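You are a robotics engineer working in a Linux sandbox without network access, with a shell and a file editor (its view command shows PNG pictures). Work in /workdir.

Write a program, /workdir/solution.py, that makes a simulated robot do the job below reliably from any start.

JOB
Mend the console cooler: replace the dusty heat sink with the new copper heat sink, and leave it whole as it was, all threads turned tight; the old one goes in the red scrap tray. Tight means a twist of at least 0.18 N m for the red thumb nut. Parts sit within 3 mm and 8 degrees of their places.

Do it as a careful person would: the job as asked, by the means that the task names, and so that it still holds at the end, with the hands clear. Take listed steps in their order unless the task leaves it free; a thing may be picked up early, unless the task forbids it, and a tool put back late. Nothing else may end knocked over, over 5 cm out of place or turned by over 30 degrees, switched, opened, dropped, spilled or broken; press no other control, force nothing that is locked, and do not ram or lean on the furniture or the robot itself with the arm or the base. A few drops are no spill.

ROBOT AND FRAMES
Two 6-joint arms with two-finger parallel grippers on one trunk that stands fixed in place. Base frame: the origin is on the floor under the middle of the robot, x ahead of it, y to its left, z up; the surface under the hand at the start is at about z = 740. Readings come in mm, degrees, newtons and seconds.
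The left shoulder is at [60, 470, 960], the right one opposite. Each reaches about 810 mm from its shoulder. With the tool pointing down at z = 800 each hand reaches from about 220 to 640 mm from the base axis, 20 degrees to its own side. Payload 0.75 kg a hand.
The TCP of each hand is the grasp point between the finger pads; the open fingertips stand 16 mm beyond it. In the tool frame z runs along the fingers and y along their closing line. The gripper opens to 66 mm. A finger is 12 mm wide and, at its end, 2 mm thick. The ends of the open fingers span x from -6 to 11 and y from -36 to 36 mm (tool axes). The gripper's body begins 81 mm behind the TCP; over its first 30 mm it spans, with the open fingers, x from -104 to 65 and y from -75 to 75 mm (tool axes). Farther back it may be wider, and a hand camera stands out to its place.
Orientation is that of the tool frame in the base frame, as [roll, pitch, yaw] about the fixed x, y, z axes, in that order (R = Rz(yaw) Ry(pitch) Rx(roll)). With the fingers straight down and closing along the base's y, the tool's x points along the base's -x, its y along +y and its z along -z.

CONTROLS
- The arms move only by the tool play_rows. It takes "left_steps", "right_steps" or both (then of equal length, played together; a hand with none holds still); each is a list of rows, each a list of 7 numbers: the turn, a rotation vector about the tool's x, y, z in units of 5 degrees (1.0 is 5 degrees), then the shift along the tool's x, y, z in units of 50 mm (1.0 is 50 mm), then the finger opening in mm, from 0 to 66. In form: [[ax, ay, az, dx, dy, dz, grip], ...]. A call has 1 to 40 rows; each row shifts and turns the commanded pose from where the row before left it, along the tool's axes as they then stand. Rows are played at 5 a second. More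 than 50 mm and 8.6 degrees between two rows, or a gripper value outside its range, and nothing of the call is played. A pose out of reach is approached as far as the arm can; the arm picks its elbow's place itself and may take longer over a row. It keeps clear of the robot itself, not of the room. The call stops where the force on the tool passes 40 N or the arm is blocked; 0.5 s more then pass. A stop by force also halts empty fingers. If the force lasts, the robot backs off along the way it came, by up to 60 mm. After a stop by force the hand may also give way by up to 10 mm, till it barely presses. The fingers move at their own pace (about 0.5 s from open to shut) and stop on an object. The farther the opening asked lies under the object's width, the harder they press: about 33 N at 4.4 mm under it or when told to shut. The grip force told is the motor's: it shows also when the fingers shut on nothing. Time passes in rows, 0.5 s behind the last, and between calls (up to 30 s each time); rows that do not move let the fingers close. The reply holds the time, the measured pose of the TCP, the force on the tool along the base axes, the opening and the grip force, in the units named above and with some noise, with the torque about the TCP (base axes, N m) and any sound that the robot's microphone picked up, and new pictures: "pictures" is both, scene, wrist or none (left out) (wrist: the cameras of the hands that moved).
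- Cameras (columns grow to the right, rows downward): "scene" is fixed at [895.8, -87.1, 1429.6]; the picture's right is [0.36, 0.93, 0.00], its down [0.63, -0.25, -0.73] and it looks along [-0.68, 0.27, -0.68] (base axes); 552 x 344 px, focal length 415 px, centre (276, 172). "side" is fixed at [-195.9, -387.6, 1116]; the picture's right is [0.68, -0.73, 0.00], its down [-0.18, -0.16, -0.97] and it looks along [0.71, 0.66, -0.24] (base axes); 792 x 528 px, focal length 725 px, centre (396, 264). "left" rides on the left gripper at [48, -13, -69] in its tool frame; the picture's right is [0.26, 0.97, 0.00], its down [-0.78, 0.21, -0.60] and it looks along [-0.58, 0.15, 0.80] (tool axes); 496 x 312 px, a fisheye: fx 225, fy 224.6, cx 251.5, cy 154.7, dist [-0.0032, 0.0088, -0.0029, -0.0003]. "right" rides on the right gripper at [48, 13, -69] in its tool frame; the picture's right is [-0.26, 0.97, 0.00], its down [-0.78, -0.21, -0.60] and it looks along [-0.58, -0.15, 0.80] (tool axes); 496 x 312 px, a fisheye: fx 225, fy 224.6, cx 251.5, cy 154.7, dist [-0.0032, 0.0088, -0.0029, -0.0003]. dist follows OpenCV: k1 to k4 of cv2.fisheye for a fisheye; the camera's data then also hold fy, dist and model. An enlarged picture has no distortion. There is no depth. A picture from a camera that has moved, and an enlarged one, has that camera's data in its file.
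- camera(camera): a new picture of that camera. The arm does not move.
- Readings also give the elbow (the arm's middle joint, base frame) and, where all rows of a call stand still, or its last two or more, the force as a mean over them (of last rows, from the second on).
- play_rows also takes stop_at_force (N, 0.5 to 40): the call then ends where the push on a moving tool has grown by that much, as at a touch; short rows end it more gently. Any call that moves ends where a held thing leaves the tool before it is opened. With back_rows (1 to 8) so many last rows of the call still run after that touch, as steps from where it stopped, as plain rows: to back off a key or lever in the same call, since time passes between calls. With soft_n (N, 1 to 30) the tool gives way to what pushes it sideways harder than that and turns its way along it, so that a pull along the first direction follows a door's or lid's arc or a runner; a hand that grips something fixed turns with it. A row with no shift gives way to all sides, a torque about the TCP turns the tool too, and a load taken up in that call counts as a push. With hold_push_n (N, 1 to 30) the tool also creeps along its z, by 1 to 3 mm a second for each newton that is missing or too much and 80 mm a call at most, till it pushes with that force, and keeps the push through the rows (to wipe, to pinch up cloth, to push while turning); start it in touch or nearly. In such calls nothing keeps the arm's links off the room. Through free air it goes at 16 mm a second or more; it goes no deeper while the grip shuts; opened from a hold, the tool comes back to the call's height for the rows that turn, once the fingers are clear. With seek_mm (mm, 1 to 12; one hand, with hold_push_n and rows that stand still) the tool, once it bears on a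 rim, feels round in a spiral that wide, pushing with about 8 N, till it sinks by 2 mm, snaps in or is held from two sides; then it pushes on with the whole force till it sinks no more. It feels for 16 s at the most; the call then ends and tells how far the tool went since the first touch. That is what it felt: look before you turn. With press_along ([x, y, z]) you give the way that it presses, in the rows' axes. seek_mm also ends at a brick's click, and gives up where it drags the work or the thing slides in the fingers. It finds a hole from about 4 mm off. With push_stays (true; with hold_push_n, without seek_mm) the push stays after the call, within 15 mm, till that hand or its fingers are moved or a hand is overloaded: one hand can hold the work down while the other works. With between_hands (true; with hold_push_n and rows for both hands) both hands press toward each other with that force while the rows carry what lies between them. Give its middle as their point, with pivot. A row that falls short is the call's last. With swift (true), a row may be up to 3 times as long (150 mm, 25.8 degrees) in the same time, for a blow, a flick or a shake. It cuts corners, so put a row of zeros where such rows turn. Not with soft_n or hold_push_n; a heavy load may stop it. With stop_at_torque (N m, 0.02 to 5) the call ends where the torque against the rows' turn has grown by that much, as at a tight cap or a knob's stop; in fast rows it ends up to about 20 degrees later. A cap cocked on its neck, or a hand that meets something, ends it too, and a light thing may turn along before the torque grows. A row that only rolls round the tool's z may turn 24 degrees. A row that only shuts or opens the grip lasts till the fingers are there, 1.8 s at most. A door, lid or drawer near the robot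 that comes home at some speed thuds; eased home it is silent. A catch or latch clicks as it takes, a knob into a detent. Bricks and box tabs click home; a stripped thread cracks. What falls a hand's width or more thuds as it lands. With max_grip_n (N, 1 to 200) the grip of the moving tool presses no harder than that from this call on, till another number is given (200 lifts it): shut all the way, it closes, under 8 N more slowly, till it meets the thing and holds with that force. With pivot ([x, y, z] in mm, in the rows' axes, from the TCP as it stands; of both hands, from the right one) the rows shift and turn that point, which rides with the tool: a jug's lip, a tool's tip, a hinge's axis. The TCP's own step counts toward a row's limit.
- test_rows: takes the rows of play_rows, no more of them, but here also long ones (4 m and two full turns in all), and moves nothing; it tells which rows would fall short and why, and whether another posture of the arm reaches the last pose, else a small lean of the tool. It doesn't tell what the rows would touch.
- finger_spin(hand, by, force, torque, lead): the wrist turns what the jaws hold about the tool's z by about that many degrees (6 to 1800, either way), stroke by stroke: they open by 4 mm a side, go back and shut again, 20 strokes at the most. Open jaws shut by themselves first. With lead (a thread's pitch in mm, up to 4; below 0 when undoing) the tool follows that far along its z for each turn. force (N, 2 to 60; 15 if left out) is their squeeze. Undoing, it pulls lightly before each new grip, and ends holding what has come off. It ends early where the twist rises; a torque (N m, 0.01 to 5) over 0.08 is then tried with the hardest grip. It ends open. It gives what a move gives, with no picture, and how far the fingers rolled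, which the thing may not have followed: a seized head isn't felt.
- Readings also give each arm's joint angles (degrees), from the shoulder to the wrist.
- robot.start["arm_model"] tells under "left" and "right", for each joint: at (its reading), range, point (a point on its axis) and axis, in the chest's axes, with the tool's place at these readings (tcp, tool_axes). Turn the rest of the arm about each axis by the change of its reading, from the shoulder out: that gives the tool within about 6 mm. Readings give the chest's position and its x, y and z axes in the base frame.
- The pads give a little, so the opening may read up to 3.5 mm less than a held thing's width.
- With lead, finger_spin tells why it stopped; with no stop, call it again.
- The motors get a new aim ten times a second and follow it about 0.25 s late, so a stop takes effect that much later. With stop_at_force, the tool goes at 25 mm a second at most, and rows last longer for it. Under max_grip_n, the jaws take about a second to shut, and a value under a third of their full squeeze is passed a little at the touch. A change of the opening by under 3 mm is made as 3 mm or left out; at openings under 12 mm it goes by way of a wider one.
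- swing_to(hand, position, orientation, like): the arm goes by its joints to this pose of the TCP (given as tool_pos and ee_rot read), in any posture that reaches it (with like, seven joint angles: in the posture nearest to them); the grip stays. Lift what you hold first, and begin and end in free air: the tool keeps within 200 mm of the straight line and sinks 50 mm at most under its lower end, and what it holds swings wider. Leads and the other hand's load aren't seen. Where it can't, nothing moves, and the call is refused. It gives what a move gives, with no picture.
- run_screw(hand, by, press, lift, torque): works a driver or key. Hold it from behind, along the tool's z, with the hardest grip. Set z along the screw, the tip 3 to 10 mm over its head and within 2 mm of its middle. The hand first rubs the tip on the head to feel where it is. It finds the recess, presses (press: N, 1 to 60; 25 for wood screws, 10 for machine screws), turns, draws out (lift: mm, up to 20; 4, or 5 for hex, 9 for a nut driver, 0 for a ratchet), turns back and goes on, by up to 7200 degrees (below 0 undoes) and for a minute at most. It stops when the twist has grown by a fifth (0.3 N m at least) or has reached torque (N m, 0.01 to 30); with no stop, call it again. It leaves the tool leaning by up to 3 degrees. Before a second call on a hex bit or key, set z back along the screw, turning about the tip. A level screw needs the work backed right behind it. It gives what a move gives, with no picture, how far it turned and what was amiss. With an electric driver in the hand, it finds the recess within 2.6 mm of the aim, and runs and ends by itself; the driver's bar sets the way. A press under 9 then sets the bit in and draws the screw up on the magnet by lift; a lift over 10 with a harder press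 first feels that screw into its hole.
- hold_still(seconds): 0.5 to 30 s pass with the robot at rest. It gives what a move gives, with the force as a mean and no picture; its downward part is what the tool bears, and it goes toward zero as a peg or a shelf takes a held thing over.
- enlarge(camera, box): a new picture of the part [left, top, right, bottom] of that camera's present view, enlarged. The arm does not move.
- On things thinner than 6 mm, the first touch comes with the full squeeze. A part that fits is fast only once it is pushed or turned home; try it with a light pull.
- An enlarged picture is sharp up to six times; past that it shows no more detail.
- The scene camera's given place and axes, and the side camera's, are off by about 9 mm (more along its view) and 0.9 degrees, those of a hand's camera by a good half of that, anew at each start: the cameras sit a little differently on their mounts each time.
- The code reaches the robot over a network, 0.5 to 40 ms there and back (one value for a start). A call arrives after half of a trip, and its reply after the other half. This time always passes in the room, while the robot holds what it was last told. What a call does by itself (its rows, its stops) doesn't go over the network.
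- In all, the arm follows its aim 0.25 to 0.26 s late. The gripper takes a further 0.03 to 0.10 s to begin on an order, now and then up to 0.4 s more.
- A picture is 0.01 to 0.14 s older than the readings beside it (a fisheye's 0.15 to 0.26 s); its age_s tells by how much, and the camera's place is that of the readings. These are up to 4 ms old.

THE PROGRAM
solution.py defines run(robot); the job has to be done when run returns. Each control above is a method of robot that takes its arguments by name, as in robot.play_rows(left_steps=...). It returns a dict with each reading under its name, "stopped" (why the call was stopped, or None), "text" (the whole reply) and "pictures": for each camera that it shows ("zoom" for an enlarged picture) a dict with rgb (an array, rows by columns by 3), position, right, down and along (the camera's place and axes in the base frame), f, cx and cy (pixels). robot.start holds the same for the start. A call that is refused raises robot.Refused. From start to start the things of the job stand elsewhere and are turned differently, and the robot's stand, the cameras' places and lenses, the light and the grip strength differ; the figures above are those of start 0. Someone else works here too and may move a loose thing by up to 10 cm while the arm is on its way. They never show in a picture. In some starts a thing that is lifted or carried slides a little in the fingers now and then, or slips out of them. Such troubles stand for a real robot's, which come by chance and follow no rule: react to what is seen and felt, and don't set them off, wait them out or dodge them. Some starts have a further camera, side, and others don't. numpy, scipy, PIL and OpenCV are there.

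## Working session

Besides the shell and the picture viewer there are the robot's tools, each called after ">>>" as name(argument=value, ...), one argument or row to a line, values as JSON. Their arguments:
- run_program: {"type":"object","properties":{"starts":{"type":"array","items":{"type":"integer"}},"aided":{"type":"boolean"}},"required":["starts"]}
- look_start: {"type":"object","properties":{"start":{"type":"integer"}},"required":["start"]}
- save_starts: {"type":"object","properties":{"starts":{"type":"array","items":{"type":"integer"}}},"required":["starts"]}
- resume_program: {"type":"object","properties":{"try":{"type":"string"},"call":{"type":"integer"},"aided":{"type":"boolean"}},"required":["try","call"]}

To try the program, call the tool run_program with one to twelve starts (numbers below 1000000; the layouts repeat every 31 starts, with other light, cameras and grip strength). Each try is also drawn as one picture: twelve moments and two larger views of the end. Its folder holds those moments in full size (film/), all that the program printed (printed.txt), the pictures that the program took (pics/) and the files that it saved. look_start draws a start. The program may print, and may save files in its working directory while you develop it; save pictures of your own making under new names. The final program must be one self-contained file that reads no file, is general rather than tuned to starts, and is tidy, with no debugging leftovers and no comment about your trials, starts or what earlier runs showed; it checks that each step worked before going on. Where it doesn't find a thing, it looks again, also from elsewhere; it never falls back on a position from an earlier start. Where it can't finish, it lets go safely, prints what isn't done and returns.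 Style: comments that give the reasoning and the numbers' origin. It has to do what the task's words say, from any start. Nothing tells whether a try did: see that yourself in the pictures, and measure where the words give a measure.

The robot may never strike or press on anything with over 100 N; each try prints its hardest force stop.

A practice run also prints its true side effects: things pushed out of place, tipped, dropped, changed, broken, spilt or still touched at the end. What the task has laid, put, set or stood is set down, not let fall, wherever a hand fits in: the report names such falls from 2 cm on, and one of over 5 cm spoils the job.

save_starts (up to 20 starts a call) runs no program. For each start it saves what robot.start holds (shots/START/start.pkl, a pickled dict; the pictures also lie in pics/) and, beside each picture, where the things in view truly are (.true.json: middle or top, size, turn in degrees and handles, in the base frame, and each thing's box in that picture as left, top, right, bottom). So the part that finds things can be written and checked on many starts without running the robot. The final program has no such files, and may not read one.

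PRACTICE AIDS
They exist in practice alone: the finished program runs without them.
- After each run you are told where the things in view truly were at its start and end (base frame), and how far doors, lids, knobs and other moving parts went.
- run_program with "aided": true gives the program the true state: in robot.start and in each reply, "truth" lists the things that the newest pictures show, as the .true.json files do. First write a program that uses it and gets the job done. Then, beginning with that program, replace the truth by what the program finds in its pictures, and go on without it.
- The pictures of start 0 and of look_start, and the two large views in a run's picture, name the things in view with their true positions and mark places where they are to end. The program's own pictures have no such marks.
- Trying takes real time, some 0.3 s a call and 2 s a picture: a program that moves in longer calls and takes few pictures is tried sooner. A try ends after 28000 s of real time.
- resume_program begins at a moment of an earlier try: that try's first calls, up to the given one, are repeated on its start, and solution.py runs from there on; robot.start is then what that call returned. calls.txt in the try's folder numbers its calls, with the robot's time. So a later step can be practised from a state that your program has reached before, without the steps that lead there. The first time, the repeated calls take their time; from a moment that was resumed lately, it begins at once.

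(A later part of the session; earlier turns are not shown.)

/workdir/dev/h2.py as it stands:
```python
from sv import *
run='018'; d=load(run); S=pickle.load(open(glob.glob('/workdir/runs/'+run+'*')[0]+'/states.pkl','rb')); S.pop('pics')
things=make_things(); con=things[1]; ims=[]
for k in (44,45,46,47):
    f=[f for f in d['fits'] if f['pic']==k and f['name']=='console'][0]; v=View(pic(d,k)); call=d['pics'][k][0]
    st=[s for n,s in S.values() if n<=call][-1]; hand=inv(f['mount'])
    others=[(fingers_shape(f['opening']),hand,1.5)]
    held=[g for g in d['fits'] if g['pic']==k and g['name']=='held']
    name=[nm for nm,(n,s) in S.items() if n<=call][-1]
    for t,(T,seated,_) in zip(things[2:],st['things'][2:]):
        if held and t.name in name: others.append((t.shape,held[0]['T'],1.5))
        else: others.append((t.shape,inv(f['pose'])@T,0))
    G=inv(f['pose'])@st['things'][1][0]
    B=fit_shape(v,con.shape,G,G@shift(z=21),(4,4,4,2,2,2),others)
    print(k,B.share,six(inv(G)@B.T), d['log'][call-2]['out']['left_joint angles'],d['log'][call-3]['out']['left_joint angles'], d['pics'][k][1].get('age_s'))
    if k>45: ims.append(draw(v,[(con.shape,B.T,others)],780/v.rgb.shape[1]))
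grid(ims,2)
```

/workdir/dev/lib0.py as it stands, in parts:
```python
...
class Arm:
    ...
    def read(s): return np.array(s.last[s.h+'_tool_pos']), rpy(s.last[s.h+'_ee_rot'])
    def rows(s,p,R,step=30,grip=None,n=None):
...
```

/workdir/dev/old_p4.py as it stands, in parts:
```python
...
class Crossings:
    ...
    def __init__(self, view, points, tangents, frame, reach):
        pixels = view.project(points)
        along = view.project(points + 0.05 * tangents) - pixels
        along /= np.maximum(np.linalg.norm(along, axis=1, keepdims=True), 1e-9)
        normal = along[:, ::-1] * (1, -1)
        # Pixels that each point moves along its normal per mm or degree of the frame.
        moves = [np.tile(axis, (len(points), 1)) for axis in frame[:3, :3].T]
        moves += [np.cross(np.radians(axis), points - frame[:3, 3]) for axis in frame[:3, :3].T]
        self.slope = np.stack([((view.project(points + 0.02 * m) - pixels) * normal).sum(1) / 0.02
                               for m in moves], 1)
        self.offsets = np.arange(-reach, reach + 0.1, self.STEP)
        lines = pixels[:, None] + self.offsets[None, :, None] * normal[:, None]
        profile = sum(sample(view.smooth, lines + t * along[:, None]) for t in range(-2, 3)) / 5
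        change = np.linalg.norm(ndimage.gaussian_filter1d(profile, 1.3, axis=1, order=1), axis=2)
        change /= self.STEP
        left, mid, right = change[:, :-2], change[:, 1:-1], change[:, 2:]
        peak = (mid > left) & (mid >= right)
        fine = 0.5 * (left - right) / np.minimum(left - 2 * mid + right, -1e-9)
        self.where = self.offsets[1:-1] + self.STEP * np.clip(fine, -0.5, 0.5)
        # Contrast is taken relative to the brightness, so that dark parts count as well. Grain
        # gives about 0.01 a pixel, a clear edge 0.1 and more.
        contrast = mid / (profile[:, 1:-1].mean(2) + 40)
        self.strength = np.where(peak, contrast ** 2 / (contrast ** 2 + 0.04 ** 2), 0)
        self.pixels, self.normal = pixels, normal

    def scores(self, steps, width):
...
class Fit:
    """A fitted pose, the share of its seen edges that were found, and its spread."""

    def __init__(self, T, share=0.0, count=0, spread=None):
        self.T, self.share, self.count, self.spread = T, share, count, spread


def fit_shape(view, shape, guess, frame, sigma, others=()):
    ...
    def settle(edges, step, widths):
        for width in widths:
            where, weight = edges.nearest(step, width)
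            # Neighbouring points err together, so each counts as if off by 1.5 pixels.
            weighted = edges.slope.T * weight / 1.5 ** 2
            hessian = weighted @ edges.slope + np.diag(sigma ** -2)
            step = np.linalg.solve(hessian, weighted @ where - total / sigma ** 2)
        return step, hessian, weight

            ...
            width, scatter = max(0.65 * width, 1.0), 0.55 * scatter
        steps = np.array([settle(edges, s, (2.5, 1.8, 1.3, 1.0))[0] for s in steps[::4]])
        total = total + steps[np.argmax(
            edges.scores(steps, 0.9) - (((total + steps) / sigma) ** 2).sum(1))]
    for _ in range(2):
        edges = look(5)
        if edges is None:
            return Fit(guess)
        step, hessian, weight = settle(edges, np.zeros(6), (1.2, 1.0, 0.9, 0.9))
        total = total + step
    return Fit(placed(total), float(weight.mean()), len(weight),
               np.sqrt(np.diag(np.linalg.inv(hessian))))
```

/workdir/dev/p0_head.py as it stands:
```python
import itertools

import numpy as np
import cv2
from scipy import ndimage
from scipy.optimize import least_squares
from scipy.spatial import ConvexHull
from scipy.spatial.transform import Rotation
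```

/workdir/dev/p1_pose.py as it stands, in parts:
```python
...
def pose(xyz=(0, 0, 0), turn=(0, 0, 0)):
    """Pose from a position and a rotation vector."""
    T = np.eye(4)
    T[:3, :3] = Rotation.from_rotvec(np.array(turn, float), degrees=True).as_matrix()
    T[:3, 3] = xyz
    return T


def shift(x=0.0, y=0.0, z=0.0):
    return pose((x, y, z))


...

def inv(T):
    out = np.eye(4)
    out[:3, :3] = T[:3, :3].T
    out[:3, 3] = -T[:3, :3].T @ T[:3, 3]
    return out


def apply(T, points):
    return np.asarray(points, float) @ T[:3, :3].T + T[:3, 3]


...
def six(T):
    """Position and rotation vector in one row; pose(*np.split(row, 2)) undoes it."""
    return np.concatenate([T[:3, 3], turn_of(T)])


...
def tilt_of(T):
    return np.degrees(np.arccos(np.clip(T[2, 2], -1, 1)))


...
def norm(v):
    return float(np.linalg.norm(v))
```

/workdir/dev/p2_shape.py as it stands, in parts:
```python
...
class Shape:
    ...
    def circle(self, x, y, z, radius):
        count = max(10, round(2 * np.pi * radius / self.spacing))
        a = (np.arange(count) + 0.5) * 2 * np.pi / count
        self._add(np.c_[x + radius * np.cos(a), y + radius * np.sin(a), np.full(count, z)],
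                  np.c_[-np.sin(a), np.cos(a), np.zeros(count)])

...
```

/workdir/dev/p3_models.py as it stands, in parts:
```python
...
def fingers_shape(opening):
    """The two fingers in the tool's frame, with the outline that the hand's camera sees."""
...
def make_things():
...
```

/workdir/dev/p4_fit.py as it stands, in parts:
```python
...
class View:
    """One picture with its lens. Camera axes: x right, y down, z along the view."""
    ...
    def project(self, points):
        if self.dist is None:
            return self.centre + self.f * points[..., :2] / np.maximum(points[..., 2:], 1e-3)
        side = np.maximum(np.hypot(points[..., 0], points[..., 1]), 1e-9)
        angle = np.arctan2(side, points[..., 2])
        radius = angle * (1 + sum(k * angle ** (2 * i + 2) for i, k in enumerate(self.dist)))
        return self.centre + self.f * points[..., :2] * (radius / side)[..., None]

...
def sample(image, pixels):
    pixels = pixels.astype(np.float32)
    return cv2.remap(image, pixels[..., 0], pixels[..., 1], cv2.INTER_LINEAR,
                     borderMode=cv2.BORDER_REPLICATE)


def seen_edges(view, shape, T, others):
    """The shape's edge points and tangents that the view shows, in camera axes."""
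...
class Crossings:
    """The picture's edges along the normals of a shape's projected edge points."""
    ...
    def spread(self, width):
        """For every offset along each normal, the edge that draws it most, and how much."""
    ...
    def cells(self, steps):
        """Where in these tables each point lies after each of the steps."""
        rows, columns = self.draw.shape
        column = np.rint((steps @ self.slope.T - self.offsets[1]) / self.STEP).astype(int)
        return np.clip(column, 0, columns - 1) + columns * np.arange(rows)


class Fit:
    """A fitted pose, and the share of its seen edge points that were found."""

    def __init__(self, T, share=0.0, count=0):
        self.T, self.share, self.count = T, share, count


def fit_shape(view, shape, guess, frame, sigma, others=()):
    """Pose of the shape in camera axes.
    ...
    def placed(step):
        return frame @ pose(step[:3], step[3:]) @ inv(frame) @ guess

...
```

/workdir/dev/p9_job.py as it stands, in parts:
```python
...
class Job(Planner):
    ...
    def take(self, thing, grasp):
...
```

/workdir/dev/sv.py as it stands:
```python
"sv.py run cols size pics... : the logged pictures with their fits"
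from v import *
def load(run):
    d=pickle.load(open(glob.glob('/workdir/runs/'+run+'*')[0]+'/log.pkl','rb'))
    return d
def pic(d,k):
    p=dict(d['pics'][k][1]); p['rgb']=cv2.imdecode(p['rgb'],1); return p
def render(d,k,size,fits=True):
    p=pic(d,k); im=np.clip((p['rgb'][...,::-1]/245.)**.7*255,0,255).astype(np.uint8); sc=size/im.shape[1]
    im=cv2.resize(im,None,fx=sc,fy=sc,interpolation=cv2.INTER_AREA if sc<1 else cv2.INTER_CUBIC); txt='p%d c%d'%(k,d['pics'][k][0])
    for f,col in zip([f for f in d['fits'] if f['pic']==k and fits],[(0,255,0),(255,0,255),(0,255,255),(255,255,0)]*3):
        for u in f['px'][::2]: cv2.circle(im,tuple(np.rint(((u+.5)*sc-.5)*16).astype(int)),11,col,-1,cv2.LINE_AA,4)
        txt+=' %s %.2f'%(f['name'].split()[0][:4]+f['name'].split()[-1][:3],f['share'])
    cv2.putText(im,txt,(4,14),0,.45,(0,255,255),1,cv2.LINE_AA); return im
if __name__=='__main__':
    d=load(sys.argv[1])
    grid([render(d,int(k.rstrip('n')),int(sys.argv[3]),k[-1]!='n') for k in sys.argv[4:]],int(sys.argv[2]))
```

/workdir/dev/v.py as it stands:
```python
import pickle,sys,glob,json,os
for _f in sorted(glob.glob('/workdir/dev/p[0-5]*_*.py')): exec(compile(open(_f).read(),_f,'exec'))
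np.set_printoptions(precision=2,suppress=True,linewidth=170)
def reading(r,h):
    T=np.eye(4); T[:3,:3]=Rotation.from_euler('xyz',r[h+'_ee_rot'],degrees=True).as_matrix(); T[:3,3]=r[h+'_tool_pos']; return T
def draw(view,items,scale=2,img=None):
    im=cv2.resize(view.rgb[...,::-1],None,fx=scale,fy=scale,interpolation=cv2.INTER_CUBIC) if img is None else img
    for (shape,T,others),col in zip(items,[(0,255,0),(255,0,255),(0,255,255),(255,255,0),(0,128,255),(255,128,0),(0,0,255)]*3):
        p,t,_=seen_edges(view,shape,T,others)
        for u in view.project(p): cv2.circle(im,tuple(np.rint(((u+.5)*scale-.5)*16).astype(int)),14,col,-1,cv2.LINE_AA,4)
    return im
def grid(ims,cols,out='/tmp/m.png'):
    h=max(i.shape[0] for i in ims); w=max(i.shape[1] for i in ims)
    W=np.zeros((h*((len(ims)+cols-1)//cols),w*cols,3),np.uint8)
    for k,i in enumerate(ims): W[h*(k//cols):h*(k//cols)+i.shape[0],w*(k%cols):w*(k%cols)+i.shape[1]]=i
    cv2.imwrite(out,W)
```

View /tmp/m.png

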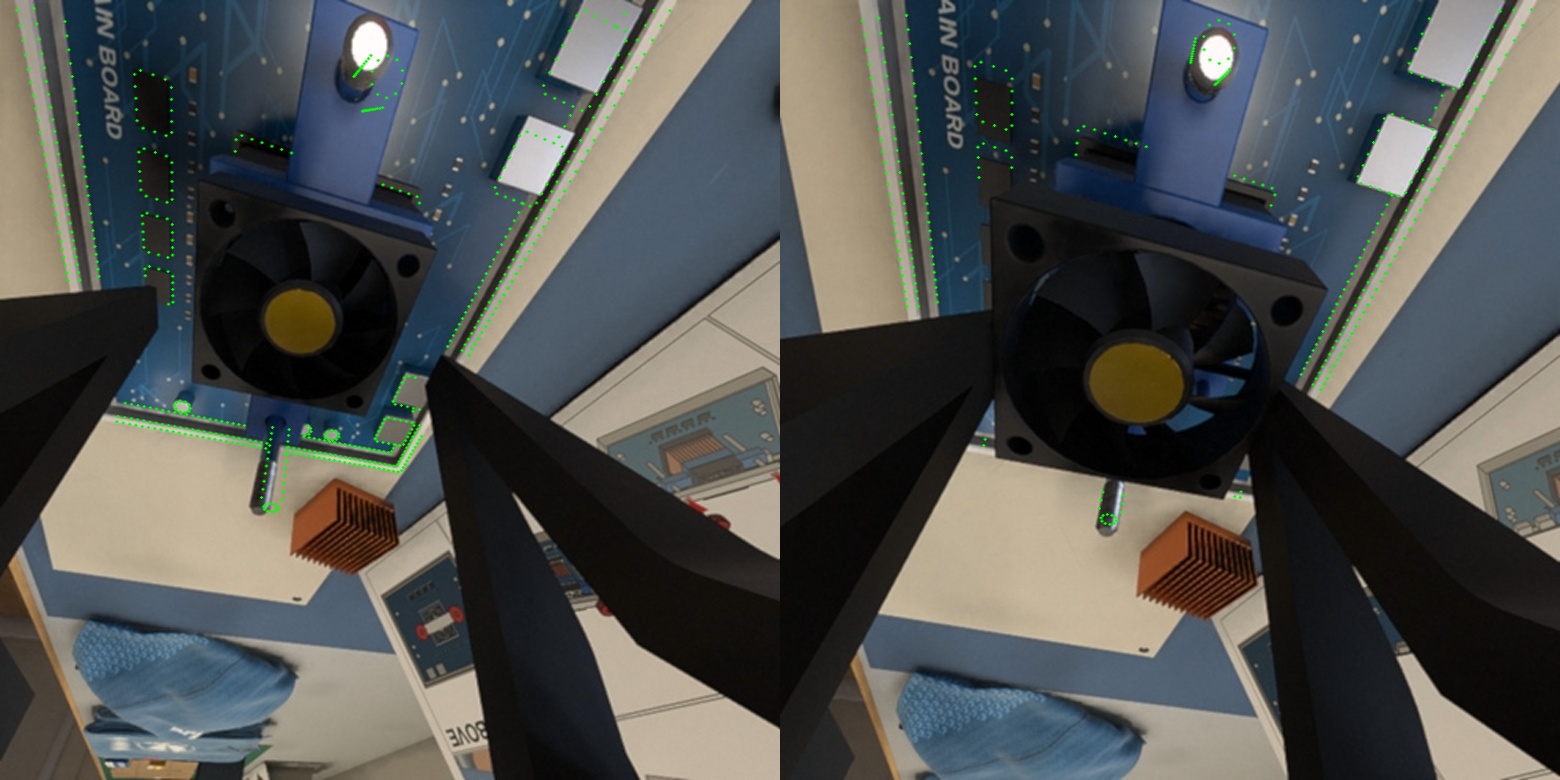

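```bash
cd /workdir/dev; sed -i 's/    if k>45: ims.append.*/    if k in (44,46): ims.append(draw(v,[(con.shape,G,others)],780\/v.rgb.shape[1])); print(v.f,v.centre,v.rgb.shape,d["log"][call-1]["args"], six(inv(f["pose"])@v.told))/' h2.py; python3 h2.py
```

```text
44 0.8180041909217834 [ 0.48 -0.3  -0.52  0.14 -0.02 -0.01] [50.9, 33.0, 0.0, 79.7, -3.7, 68.5, -34.5] [50.9, 33.0, 0.0, 79.5, -3.7, 68.7, -34.5] 0.225
257.5 [223.9 267.6] (496, 496, 3) {'camera': 'left', 'box': [114, 0, 408, 293]} [ -8.84   5.17 -15.01   1.66   1.51   1.73]
45 0.889676570892334 [ 0.11  0.29 -0.51 -0.25 -0.02 -0.01] [50.6, 30.8, 0.0, 78.6, -3.3, 71.1, -34.9] [50.6, 30.8, 0.0, 78.6, -3.3, 71.1, -34.9] 0.239
46 0.6668285727500916 [ 3.   -0.55 -2.42 -1.23 -0.11 -0.73] [51.0, 34.3, 0.0, 80.3, -3.3, 65.9, -34.3] [51.0, 34.2, 0.0, 80.3, -3.3, 66.0, -34.3] 0.233
222.7 [213.2 244.1] (496, 496, 3) {'camera': 'left', 'box': [110, 0, 422, 312]} [ -8.5    4.79 -14.72   1.65   1.4    1.84]
47 0.6915838718414307 [-0.74 -0.61 -2.7   0.38 -0.03 -0.68] [51.0, 34.1, 0.0, 79.1, -2.8, 68.7, -35.7] [51.0, 34.1, 0.0, 79.2, -2.8, 68.7, -35.7] 0.239
```

View /tmp/m.png

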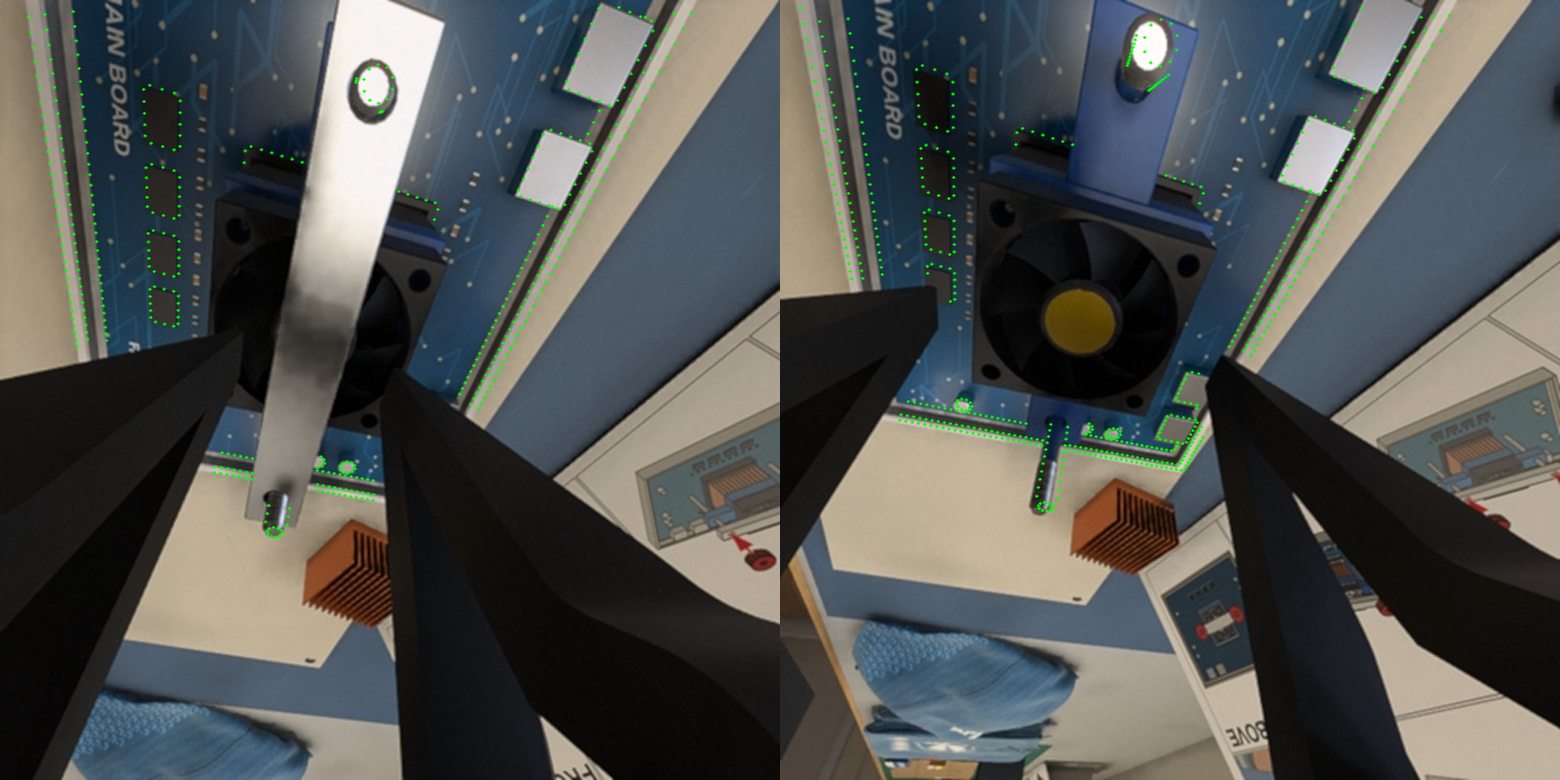

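```bash
cd /workdir/dev; cat > h3.py <<'E'
exec(open('h2.py').read().split("    B=fit_shape")[0].replace('(44,45,46,47)','(46,)'))
B=fit_shape(v,con.shape,G,G@shift(z=21),(.5,.5,.3,.1,.1,.2),others); print(B.share,six(inv(G)@B.T))
p,t,keep=seen_edges(v,con.shape,B.T,others); e=Crossings(v,p,t,B.T,6); e.spread(.9); c=e.cells(np.zeros((1,6))); w=e.draw.take(c)[0]
sc=3; im=cv2.resize(v.rgb[...,::-1],None,fx=sc,fy=sc,interpolation=cv2.INTER_CUBIC); im=np.clip((im/245.)**.7*255,0,255).astype(np.uint8)
for u,ww in zip(v.project(p),w): cv2.circle(im,tuple(np.rint(((u+.5)*sc-.5)*16).astype(int)),24,(0,int(255*ww),int(255*(1-ww))),-1,cv2.LINE_AA,4)
cv2.imwrite('/tmp/m.png',im[:1050])
E
python3 h3.py
```

```text
0.5743482112884521 [ 1.12 -0.48 -0.73  0.01 -0.1   0.53]
```

View /tmp/m.png

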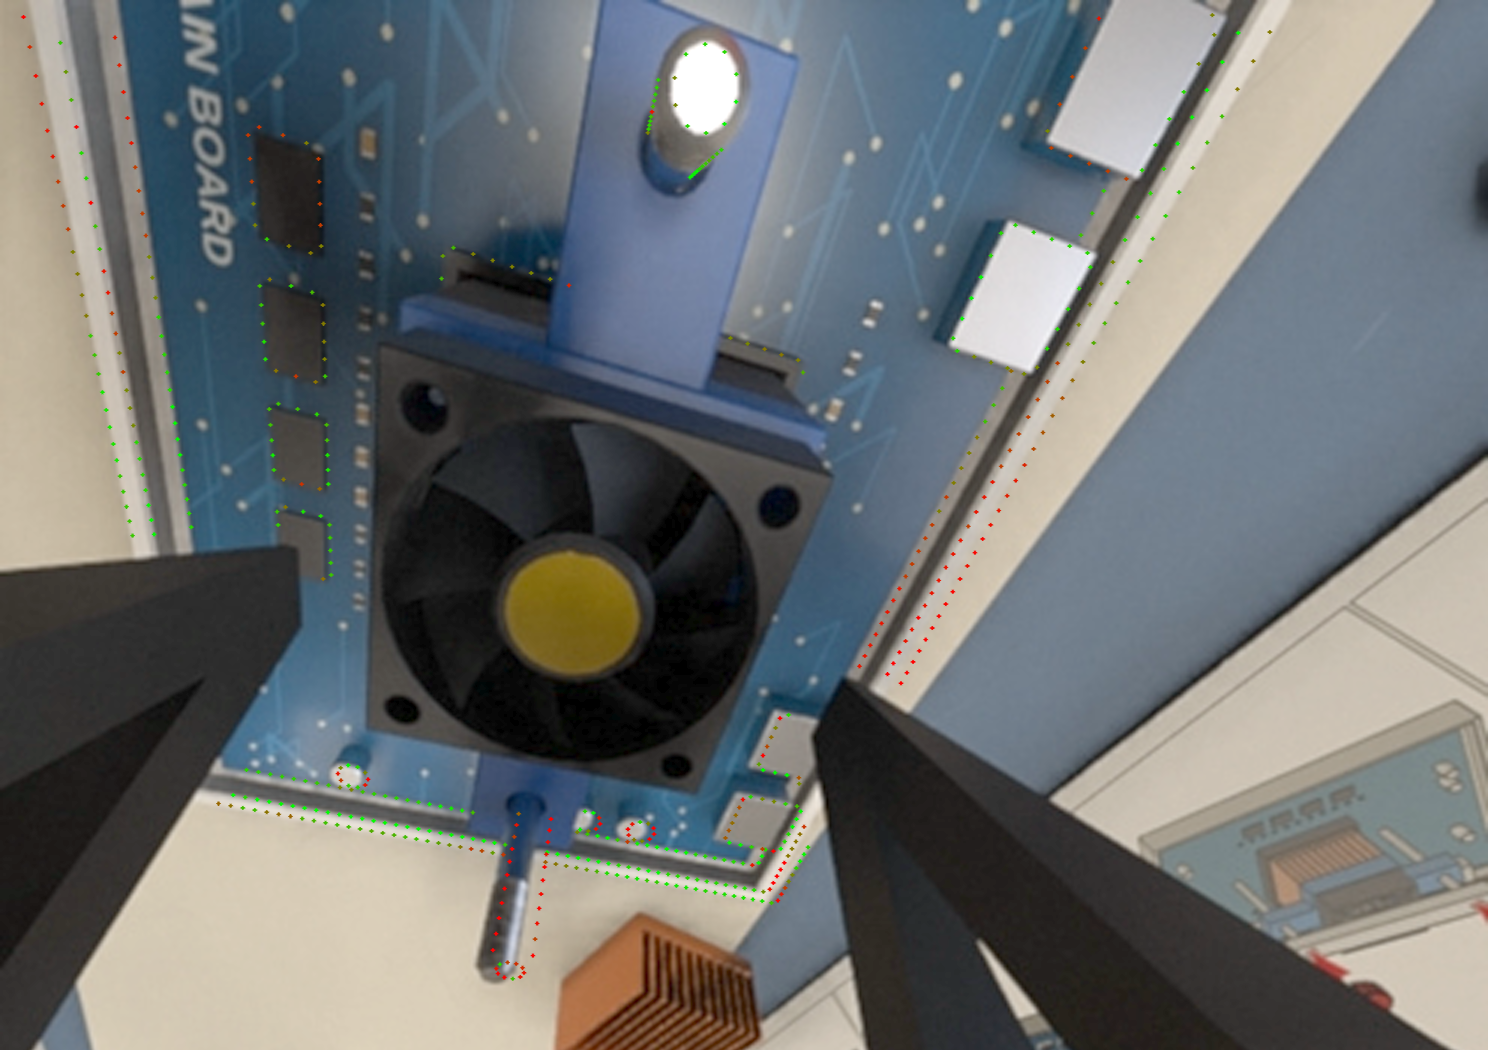

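```bash
cd /workdir/dev; cat > h4.py <<'E'
exec(open('h2.py').read().split("    B=fit_shape")[0].replace('(44,45,46,47)','(int(sys.argv[1]),)'))
rng=np.random.default_rng(0); R=[]
for i in range(25):
    g=G@pose(*np.split(rng.normal(size=6)*(2,2,2,1,1,1),2))
    B=fit_shape(v,con.shape,g,g@shift(z=21),(2,2,2,1,1,1),others); R.append((round(B.share,3),B.count,tuple(six(inv(G)@B.T).round(1))))
for r in sorted(R)[::-1][:6]: print(*r[:2],np.array(r[2]))
f0=v.f
for s in (.96,.98,1.02,1.04):
    v.f=f0*s; B=fit_shape(v,con.shape,G,G@shift(z=21),(3,3,3,1,1,1),others); print(s,B.share,six(inv(G)@B.T))
print({k:x for k,x in d['pics'][k][1].items() if k!='rgb'})
E
python3 h4.py 46; python3 h4.py 47
```

```text
0.668 587 [ 2.8 -0.7 -2.3 -0.9 -0.1 -0.6]
0.667 586 [ 3.  -0.5 -2.4 -1.3 -0.1 -0.7]
0.666 586 [ 2.9 -0.6 -2.3 -0.9 -0.1 -0.6]
0.665 587 [ 2.8 -0.7 -2.3 -0.9 -0.  -0.6]
0.665 586 [ 2.9 -0.6 -2.3 -0.9 -0.1 -0.6]
0.665 586 [ 2.8 -0.7 -2.3 -0.9 -0.1 -0.6]
0.96 0.648287832736969 [ 0.17 -1.72  1.82 -0.03 -0.43 -0.55]
0.98 0.6514229774475098 [ 1.51 -1.34 -0.24 -0.07 -0.22 -0.58]
1.02 0.6648100018501282 [ 4.49 -0.22 -4.39 -1.15  0.24 -0.64]
1.04 0.6820774674415588 [ 6.55  0.12 -6.49 -1.14  0.77 -0.52]
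{'position': array([356.6, 139.4, 920.8]), 'right': array([0.95, 0.31, 0.05]), 'down': array([ 0.23, -0.79,  0.58]), 'along': array([ 0.22, -0.54, -0.82]), 'f': 222.7, 'cx': 213.7, 'cy': 244.6, 'age_s': 0.233}
0.714 324 [ 0.9 -0.6 -2.7  0.3 -0.  -0.7]
0.711 325 [ 1.  -0.6 -2.6  0.3  0.  -0.6]
0.711 325 [ 0.9 -0.6 -2.6  0.3  0.  -0.7]
0.709 323 [ 1.3 -0.6 -2.6  0.3  0.1 -0.6]
0.707 323 [ 1.2 -0.6 -2.6  0.3  0.2 -0.6]
0.704 324 [ 1.3 -0.6 -2.7  0.3  0.1 -0.6]
0.96 0.7003135085105896 [ 1.46 -1.22  1.78  0.31 -0.95 -0.85]
0.98 0.7206088304519653 [ 1.57 -0.88 -0.4   0.35 -0.71 -0.79]
1.02 0.6883118748664856 [ 0.39 -0.32 -4.94  0.38  0.5  -0.62]
1.04 0.6860899925231934 [ 1.52 -0.05 -7.22  0.38  1.07 -0.58]
{'position': array([356.7, 140.1, 929.5]), 'right': array([0.96, 0.29, 0.03]), 'down': array([ 0.23, -0.8 ,  0.56]), 'along': array([ 0.19, -0.53, -0.83]), 'f': 251.3, 'cx': 251.5, 'cy': 259.3, 'age_s': 0.239}
```

```bash
cd /workdir/dev; cat > h5.py <<'E'
import copy
exec(open('h2.py').read().split("    B=fit_shape")[0].replace('(44,45,46,47)','(int(sys.argv[1]),)'))
P=con.shape.points
def sub(m,posts=False):
    s=copy.copy(con.shape); s.points=P[m]; s.tangents=con.shape.tangents[m]; s.posts=con.shape.posts if posts else []; return s
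rim=np.abs(P[:,2]-21.4)<.01; pcb=np.abs(P[:,2]-15)<.01
for nm,s in (('rim',sub(rim|pcb)),('inner',sub(~rim&~pcb,True)),('left',sub(P[:,1]<-20)),('right',sub(P[:,1]>20))):
    B=fit_shape(v,s,G,G@shift(z=21),(2,2,2,1,1,1),others); print(nm,'%.2f'%B.share,B.count,six(inv(G)@B.T))
for t in things[5:7]:
    g=G@t.seat; B=fit_shape(v,t.shape,g,g,(2,2,2,1,1,1),others[:1]+([(things[6].shape,G@things[6].seat,0)] if t is things[5] else [])); print(t.name,'%.2f'%B.share,B.count,six(inv(g)@B.T))
E
python3 h5.py 46; python3 h5.py 44; python3 - <<'E'
import pickle
d=pickle.load(open('/workdir/runs/018_start0/log.pkl','rb'))
for l in d['log'][298:306]:
    o=l['out']; print(l['call'],o['time'],o['left_tool_pos'],o['left_ee_rot'],o['left_opening'],len(l['args'].get('left_steps',[])))
E
```

```text
rim 0.80 345 [ 2.97 -0.34 -2.37 -1.34 -0.11 -0.65]
inner 0.63 237 [ 1.02 -1.02 -2.11  0.29 -0.04 -0.64]
left 0.84 211 [ 2.55 -0.84 -2.23 -0.27 -0.71 -0.15]
right 0.81 270 [-0.51 -2.19  0.4  -0.9  -0.08 -0.69]
air collar 0.55 249 [ 1.01 -1.25  0.2  -0.22 -0.69 -0.64]
fan 0.78 363 [ 1.44 -1.56 -1.1  -1.66  0.11 -0.28]
rim 0.83 269 [ 0.58 -0.28 -0.65 -0.03 -0.09 -0.09]
inner 0.82 162 [ 0.44 -0.26 -0.36  0.17  0.02  0.  ]
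left 0.84 180 [ 0.61 -0.37 -0.96 -0.22 -0.2  -0.  ]
right 0.84 206 [ 0.1  -0.29 -0.57 -0.12 -0.34 -0.25]
air collar 0.55 225 [ 0.34  0.17  0.63 -0.4   0.26 -0.74]
fan 0.62 285 [ 0.69 -0.48 -1.5   0.08  0.23 -0.22]
play_rows 439.1 [608.1, 335.2, 757.8] [-179.3, 3.1, -91.5] 30.0 2
play_rows 440.6 [608.6, 335.1, 783.8] [-179.0, 3.0, -91.2] 30.0 5
play_rows 449.4 [410.0, 148.5, 890.5] [177.2, -1.2, 128.8] 66.0 40
play_rows 451.7 [380.5, 100.2, 882.3] [178.0, -2.3, 93.8] 66.0 9
play_rows 453.0 [375.8, 96.1, 850.6] [177.9, -2.1, 93.4] 66.0 4
hold_still 454.1 [375.6, 96.1, 850.2] [177.9, -2.1, 93.4] 66.0 0Traceback (most recent call last):
  File "<stdin>", line 4, in <module>
KeyError: 'time'
```

```bash
cd /workdir/dev; cat > h6.py <<'E'
for K in sys.argv[1:] if 'sys' in dir() else __import__('sys').argv[1:]:
    exec(open('h2.py').read().split("    B=fit_shape")[0].replace('(44,45,46,47)','(%s,)'%K))
    pr=v.project; out=[]
    for sh,an in [(s,0) for s in (-.04,-.02,0,.02,.04)]+[(0,a) for a in (-.03,-.015,.015,.03)]:
        A=np.array([[1,sh],[0,1+an]]); v.project=lambda p:(pr(p)-v.centre)@A.T+v.centre
        B=fit_shape(v,con.shape,G,G@shift(z=21),(2,2,2,1,1,1),others); out.append((round(B.share,2),sh,an,six(inv(G)@B.T)))
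    print(K,[o[0] for o in out],max(out,key=lambda o:o[0]))
E
python3 h6.py 44 45 46 47 25 28 42
```

```text
44 [0.7, 0.78, 0.82, 0.75, 0.71, 0.73, 0.77, 0.78, 0.73] (0.82, 0, 0, array([ 0.48, -0.3 , -0.52,  0.14, -0.02, -0.01]))
45 [0.8, 0.83, 0.89, 0.83, 0.8, 0.86, 0.88, 0.88, 0.86] (0.89, 0, 0, array([ 0.11,  0.29, -0.51, -0.22, -0.02, -0.01]))
46 [0.78, 0.76, 0.66, 0.61, 0.6, 0.67, 0.67, 0.65, 0.64] (0.78, -0.04, 0, array([ 1.69, -2.83, -1.33, -0.46, -0.08,  0.88]))
47 [0.75, 0.74, 0.69, 0.68, 0.66, 0.71, 0.72, 0.7, 0.72] (0.75, -0.04, 0, array([ 1.82, -2.38, -1.64, -0.42, -0.19,  0.97]))
25 [0.67, 0.76, 0.79, 0.71, 0.67, 0.74, 0.77, 0.76, 0.7] (0.79, 0, 0, array([-1.54, -0.99, -0.43,  0.04,  0.03,  0.64]))
28 [0.63, 0.72, 0.75, 0.7, 0.65, 0.7, 0.74, 0.73, 0.68] (0.75, 0, 0, array([-1.35, -0.78, -0.18, -0.02,  0.05,  0.62]))
42 [0.74, 0.78, 0.87, 0.78, 0.7, 0.77, 0.84, 0.85, 0.77] (0.87, 0, 0, array([-0.05,  0.62,  0.53, -0.5 ,  0.31,  0.12]))
```

```bash
cd /workdir/dev; cat > h7.py <<'E'
from sv import *
d=load('018'); ims=[]
S=pickle.load(open(glob.glob('/workdir/runs/018*')[0]+'/states.pkl','rb')); C=S['take off the fan'][1]['things'][1][0]
for k in (44,46):
    f=[f for f in d['fits'] if f['pic']==k][0]; v=View(pic(d,k)); v.pose=f['pose']
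    xs=np.arange(-75,190,.3); ys=np.arange(-120,120,.3)
    x,y=np.meshgrid(xs,ys); px=v.project(apply(inv(v.pose)@C,np.stack([x,y,0*x+19],-1)))
    ims.append(sample(v.smooth,px).mean(2))
im=np.dstack([ims[0],ims[0],ims[1]]); cv2.imwrite('/tmp/m.png',np.clip((im/245)**.6*255,0,255))
E
python3 h7.py
```

```text
[ WARN:0@0.371] global loadsave.cpp:1063 imwrite_ Unsupported depth image for selected encoder is fallbacked to CV_8U.
```

View /tmp/m.png

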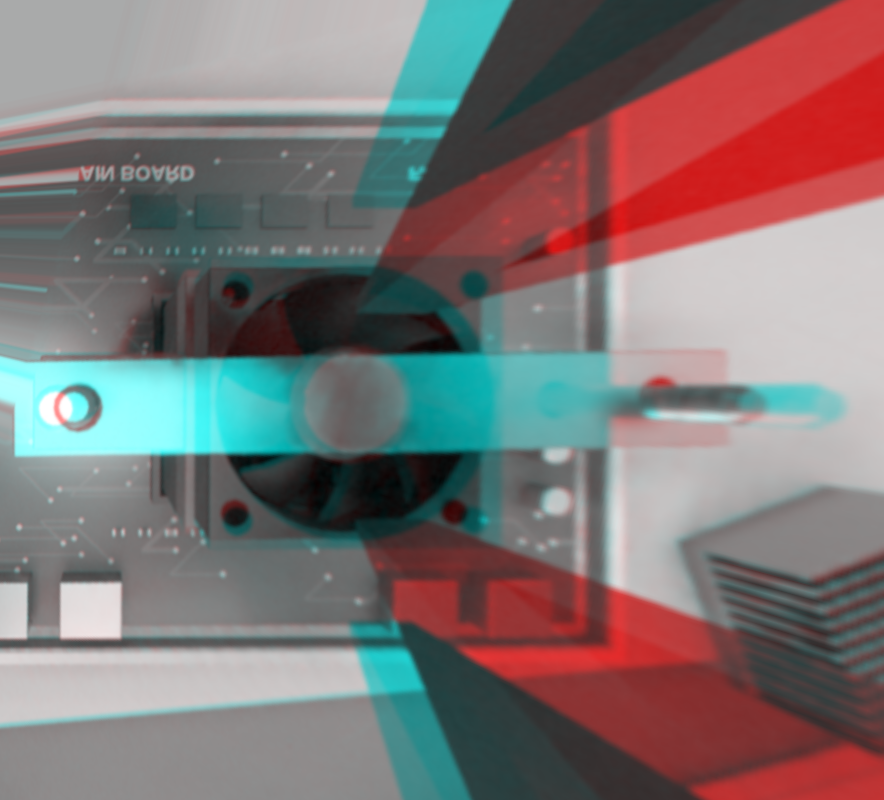

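```bash
cd /workdir/dev; cat > h8.py <<'E'
import copy,sys
for K in sys.argv[1:]:
    exec(open('h2.py').read().split("    B=fit_shape")[0].replace('(44,45,46,47)','(%s,)'%K))
    P=con.shape.points
    def sub(m,posts=()):
        s=copy.copy(con.shape); s.points=np.repeat(P[m],3,0); s.tangents=np.repeat(con.shape.tangents[m],3,0); s.posts=posts; return s
    rim=(np.abs(P[:,2]-21.4)<.01)|(np.abs(P[:,2]-15)<.01)
    print(K)
    for nm,c,r in [('chip',(x,-57),9) for x in (-30,-10,10,30)]+[('port',(x,61),10) for x in (-74.85,-47.9,47.9,74.85)]+[('cap',(85.9,y),5) for y in (30,15,-45)]+[('stud',(x,0),4) for x in (-48,48)]+[('rim',(x,-84),9) for x in (-40,0,30)]+[('rim',(x,74),9) for x in (-60,-20,20)]:
        m=(np.abs(P[:,:2]-c).max(1)<r)&(rim==(nm=='rim'))
        B=fit_shape(v,sub(m,[p for p in con.shape.posts if nm=='stud' and p[0]==c[0]]),G,G,(1.5,1.5,.01,.01,.01,.01),others)
        if B.count: print('  ',nm,c,'%.2f'%B.share,six(inv(G)@B.T)[:2])
E
python3 h8.py 44 46
```

```text
44
   chip (-30, -57) 0.81 [ 0.48 -0.09]
   chip (-10, -57) 0.69 [ 0.37 -0.12]
   chip (10, -57) 0.79 [ 0.23 -0.07]
   chip (30, -57) 0.86 [ 0.26 -0.07]
   port (-74.85, 61) 0.87 [ 0.44 -0.35]
   port (-47.9, 61) 0.90 [ 0.4  -0.41]
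   cap (85.9, 30) 0.99 [-0.12 -0.6 ]
   stud (-48, 0) 0.98 [ 0.49 -0.54]
   stud (48, 0) 0.75 [-0.   -0.66]
   rim (-40, -84) 0.81 [0.   0.12]
   rim (0, -84) 0.88 [0.   0.05]
   rim (30, -84) 0.88 [0.   0.01]
   rim (-60, 74) 0.83 [-0.   -0.57]
   rim (-20, 74) 0.77 [-0.   -0.58]
   rim (20, 74) 0.74 [-0.   -0.63]
46
   chip (-30, -57) 0.88 [2.06 0.19]
   chip (-10, -57) 0.79 [1.81 0.03]
   chip (10, -57) 0.81 [ 1.77 -0.14]
   chip (30, -57) 0.87 [ 1.58 -0.22]
   port (-74.85, 61) 0.88 [ 0.21 -1.17]
   port (-47.9, 61) 0.89 [ 0.27 -1.43]
   port (47.9, 61) 0.94 [-0.07 -2.66]
   port (74.85, 61) 0.87 [-0.46 -3.22]
   cap (85.9, 30) 0.95 [-0.06 -2.39]
   cap (85.9, 15) 0.96 [-0.11 -1.99]
   cap (85.9, -45) 0.91 [ 1.06 -1.01]
   stud (-48, 0) 0.84 [ 1.06 -1.04]
   stud (48, 0) 0.77 [ 1.67 -2.08]
   rim (-40, -84) 0.80 [-0.    0.73]
   rim (0, -84) 0.86 [0.   0.35]
   rim (30, -84) 0.85 [0.   0.05]
   rim (-60, 74) 0.82 [ 0.01 -1.66]
   rim (-20, 74) 0.70 [ 0.   -2.03]
   rim (20, 74) 0.72 [-0.   -2.43]
```

```bash
cd /workdir/dev; python3 - <<'E'
import pickle,numpy as np
S=pickle.load(open('/workdir/runs/018_start0/states.pkl','rb')); S.pop('pics')
for n,(c,s) in S.items():
    R=s['things'][1][0][:3,:3]; print(n,np.abs(R.T@R-np.eye(3)).max())
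s=open('p1_pose.py').read()
a=s.index('def inv(T):'); b=s.index('def apply')
s=s[:a]+s[b:]
open('p1_pose.py','w').write(s)
s=open('p0_head.py').read()
s=s.replace("from scipy import ndimage","from numpy.linalg import inv\nfrom scipy import ndimage")
open('p0_head.py','w').write(s)
E
cat > h9.py <<'E'
"wide searches: old against new"
from sv import *
import time
new=fit_shape; ns=dict(globals()); exec(open('old_p4.py').read(),ns); old=ns['fit_shape']
d=load('017'); things={t.name:t for t in make_things()}; rng=np.random.default_rng(1)
for k,name,sig in ((2,'console',(10,10,10,3,3,4)),(11,'scrap tray',(6,6,3,1,1,4)),(20,'copper heat sink',(6,6,3,6,6,10)),(9,'job board',(6,6,3,1,1,4)),(23,'first thumb nut',(6,6,2,2,2,8))):
    f=[f for f in d['fits'] if f['pic']==k and f['name']==name][0]; v=View(pic(d,k)); t=things[name]; sig=np.array(sig,float)
    others=[(fingers_shape(f['opening']),inv(f['mount']),1.5)]
    if name=='console': others+=[(p.shape,f['T']@p.seat,0) for p in list(things.values())[5:]+[things['dusty heat sink']]]
    G=f['T']; guesses=[G@pose(*np.split(rng.normal(size=6)*sig*.8,2)) for _ in range(16)]
    for nm,fn in (('old',old),('new',new)):
        t0=time.time(); o=[fn(v,t.shape,g,g@shift(z=t.size[2]),sig,others) for g in guesses]
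        print(name,nm,'%.2fs'%((time.time()-t0)/16),' '.join('%.0f'%norm(apply(x.T,(0,0,t.size[2]))-apply(G,(0,0,t.size[2]))) for x in o),'%.2f'%np.mean([x.share for x in o]))
E
python3 h9.py
```

```text
undo the first thumb nut 3.3306690738754696e-16
take off the first thumb nut 1.2638501356576626e-09
undo the second thumb nut 1.1376833475296166e-08
take off the second thumb nut 0.00022500881276732443
take off the clamp bar 0.002025136108266823
take off the fan 0.018422850259059098
console old 0.24s 0 0 0 0 0 0 0 0 0 0 0 0 0 0 0 0 0.88
console new 0.36s 0 0 0 0 0 0 0 0 0 0 0 0 0 0 0 0 0.88
scrap tray old 0.05s 7 0 0 7 7 0 0 7 0 7 7 0 0 0 0 7 0.86
scrap tray new 0.07s 7 0 7 7 7 0 0 7 0 7 7 0 0 0 0 7 0.85
copper heat sink old 0.31s 0 0 0 0 0 0 0 0 0 0 0 0 0 0 0 0 0.95
copper heat sink new 0.43s 0 0 0 0 0 0 0 0 0 0 0 0 0 0 0 0 0.91
job board old 0.02s 2 0 0 1 2 1 1 3 1 2 2 2 0 1 1 2 0.85
job board new 0.04s 2 0 0 1 2 1 1 3 1 2 3 2 0 1 2 2 0.85
first thumb nut old 0.06s 0 1 1 1 1 1 1 0 0 1 1 0 1 1 0 1 0.56
first thumb nut new 0.07s 1 1 0 14 1 0 0 1 1 1 0 0 1 1 0 1 0.56
```

```bash
cd /workdir/dev; cp p4_fit.py new_p4.py; cp old_p4.py p4_fit.py; python3 - <<'E'
s=open('p4_fit.py').read()
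s=s.replace('''    """A fitted pose, the share of its seen edges that were found, and its spread."""

    def __init__(self, T, share=0.0, count=0, spread=None):
        self.T, self.share, self.count, self.spread = T, share, count, spread''','''    """A fitted pose, and the share of its seen edge points that were found."""

    def __init__(self, T, share=0.0, count=0):
        self.T, self.share, self.count = T, share, count''')
s=s.replace("        self.pixels, self.normal = pixels, normal\n","")
s=s.replace('''    return Fit(placed(total), float(weight.mean()), len(weight),
               np.sqrt(np.diag(np.linalg.inv(hessian))))''','''    return Fit(placed(total), float(weight.mean()), len(weight))''')
s=s.replace("return step, hessian, weight","return step, weight").replace("step, hessian, weight = settle","step, weight = settle")
open('p4_fit.py','w').write(s)
E
cat > h10.py <<'E'
from sv import *
things={t.name:t for t in make_things()}; nut=things['first thumb nut']; con=things['console']
for run,ks in (('017',range(23,31)),('018',range(21,31)),('018',range(34,42))):
  d=load(run); rows=[]
  for k in ks:
    f=[f for f in d['fits'] if f['pic']==k and 'nut' in f['name']][0]; c=[f for f in d['fits'] if f['pic']==k and 'con' in f['name']][0]; v=View(pic(d,k))
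    others=[(fingers_shape(f['opening']),inv(f['mount']),1.5)]
    G=f['T']; r=[(inv(c['T'])@G)[2,3]-87]
    for sig in ((1.5,1.5,2,.3,.3,8),):
        o=fit_shape(v,nut.shape,G,G@shift(z=15),sig,others); r+=[(f['pose']@o.T)[2,3]-839,o.share,*(inv(c['T'])@o.T)[:2,3]]
    r+=[(f['pose']@inv(f['mount']))[2,3]-858,(f['pose']@c['T'])[2,3]-752,tilt_of(f['pose']@c['T'])]
    rows.append(r)
  print(np.array(rows).T)
E
python3 h10.py
```

```text
[[ -0.61   0.32   1.09   2.57   3.07   4.38   4.35   4.67]
 [ -1.06  -0.03   0.81   1.97   2.77   3.18   3.84   4.23]
 [  0.59   0.59   0.62   0.49   0.59   0.54   0.63   0.63]
 [-47.83 -47.81 -47.7  -48.51 -47.84 -48.65 -48.24 -47.62]
 [ -0.47  -0.27  -0.51  -1.    -0.19  -0.88  -0.34  -0.65]
 [ -2.21  -2.82   6.19  -2.07   8.97   1.92   7.26   3.99]
 [ -0.29  -0.29  -0.12  -0.19  -0.27  -0.26  -0.42  -0.2 ]
 [  0.01   0.02   0.11   0.1    0.05   0.02   0.09   0.05]]
[[ -0.04  -0.63   0.47   1.21   2.14   3.44   3.84   4.84   4.56   4.42]
 [  0.46  -0.98   0.21   0.94   1.69   2.73   3.41   3.89   4.21   4.27]
 [  0.57   0.62   0.61   0.62   0.6    0.48   0.56   0.52   0.6    0.62]
 [-47.45 -47.75 -47.7  -47.93 -47.88 -48.43 -48.14 -48.38 -48.1  -47.54]
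 [  0.55  -0.33  -0.18  -0.53  -0.46  -1.01  -0.55  -0.89  -0.44  -0.05]
 [  2.16   1.18   1.89  -2.08   4.66  -0.98   2.91   2.64   5.84   3.  ]
 [ -0.21  -0.17  -0.25  -0.19  -0.43  -0.22  -0.24  -0.2   -0.25  -0.23]
 [  0.08   0.11   0.07   0.01   0.04   0.03   0.08   0.05   0.08   0.02]]
[[-0.87 -0.71  0.04  1.15  2.19  3.99  4.92  4.6 ]
 [-1.41 -2.   -0.89  0.22  0.99  3.34  4.27  3.36]
 [ 0.62  0.63  0.59  0.64  0.66  0.61  0.6   0.63]
 [47.77 47.49 47.31 47.53 47.12 47.84 47.57 47.64]
 [-0.08 -0.69 -0.64 -0.5  -0.8  -0.55 -0.42 -0.76]
 [ 1.35  3.12 -1.63  3.49  6.82  6.24  2.73  0.94]
 [-0.47 -0.62 -0.35 -0.54 -0.35 -0.33 -0.46 -0.6 ]
 [ 0.37  0.45  0.47  0.45  0.44  0.39  0.38  0.35]]
```

```bash
cd /workdir/dev; cat > h11.py <<'E'
from sv import *
d=load('018'); ims=[]
for k,name,c in ((21,'first',0),(22,'first',0),(34,'second',0),(32,'held',0),(22,'first',1),(43,'held',0)):
    f=[f for f in d['fits'] if f['pic']==k and name in f['name']][0]; v=View(pic(d,k)); T=f['T']
    if c: T=[f for f in d['fits'] if f['pic']==k and 'con' in f['name']][0]['T']@shift(48,0,87)
    u=v.project(apply(T,(0,0,9))); r=v.f*24/T[2,3]; sc=250/r
    M=np.array([[sc,0,250-sc*u[0]],[0,sc,250-sc*u[1]]]); im=cv2.warpAffine(v.rgb[...,::-1],M,(500,500),flags=cv2.INTER_CUBIC); im=np.clip((im/200.)**.55*255,0,255).astype(np.uint8)
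    if k!=43 and not c:
        for p in f['px'][::2]: cv2.circle(im,tuple(np.rint((M@np.r_[p,1])*16).astype(int)),16,(0,255,0),-1,cv2.LINE_AA,4)
    ims.append(im)
grid(ims,3)
E
python3 h11.py
```

```text
(no output)
```

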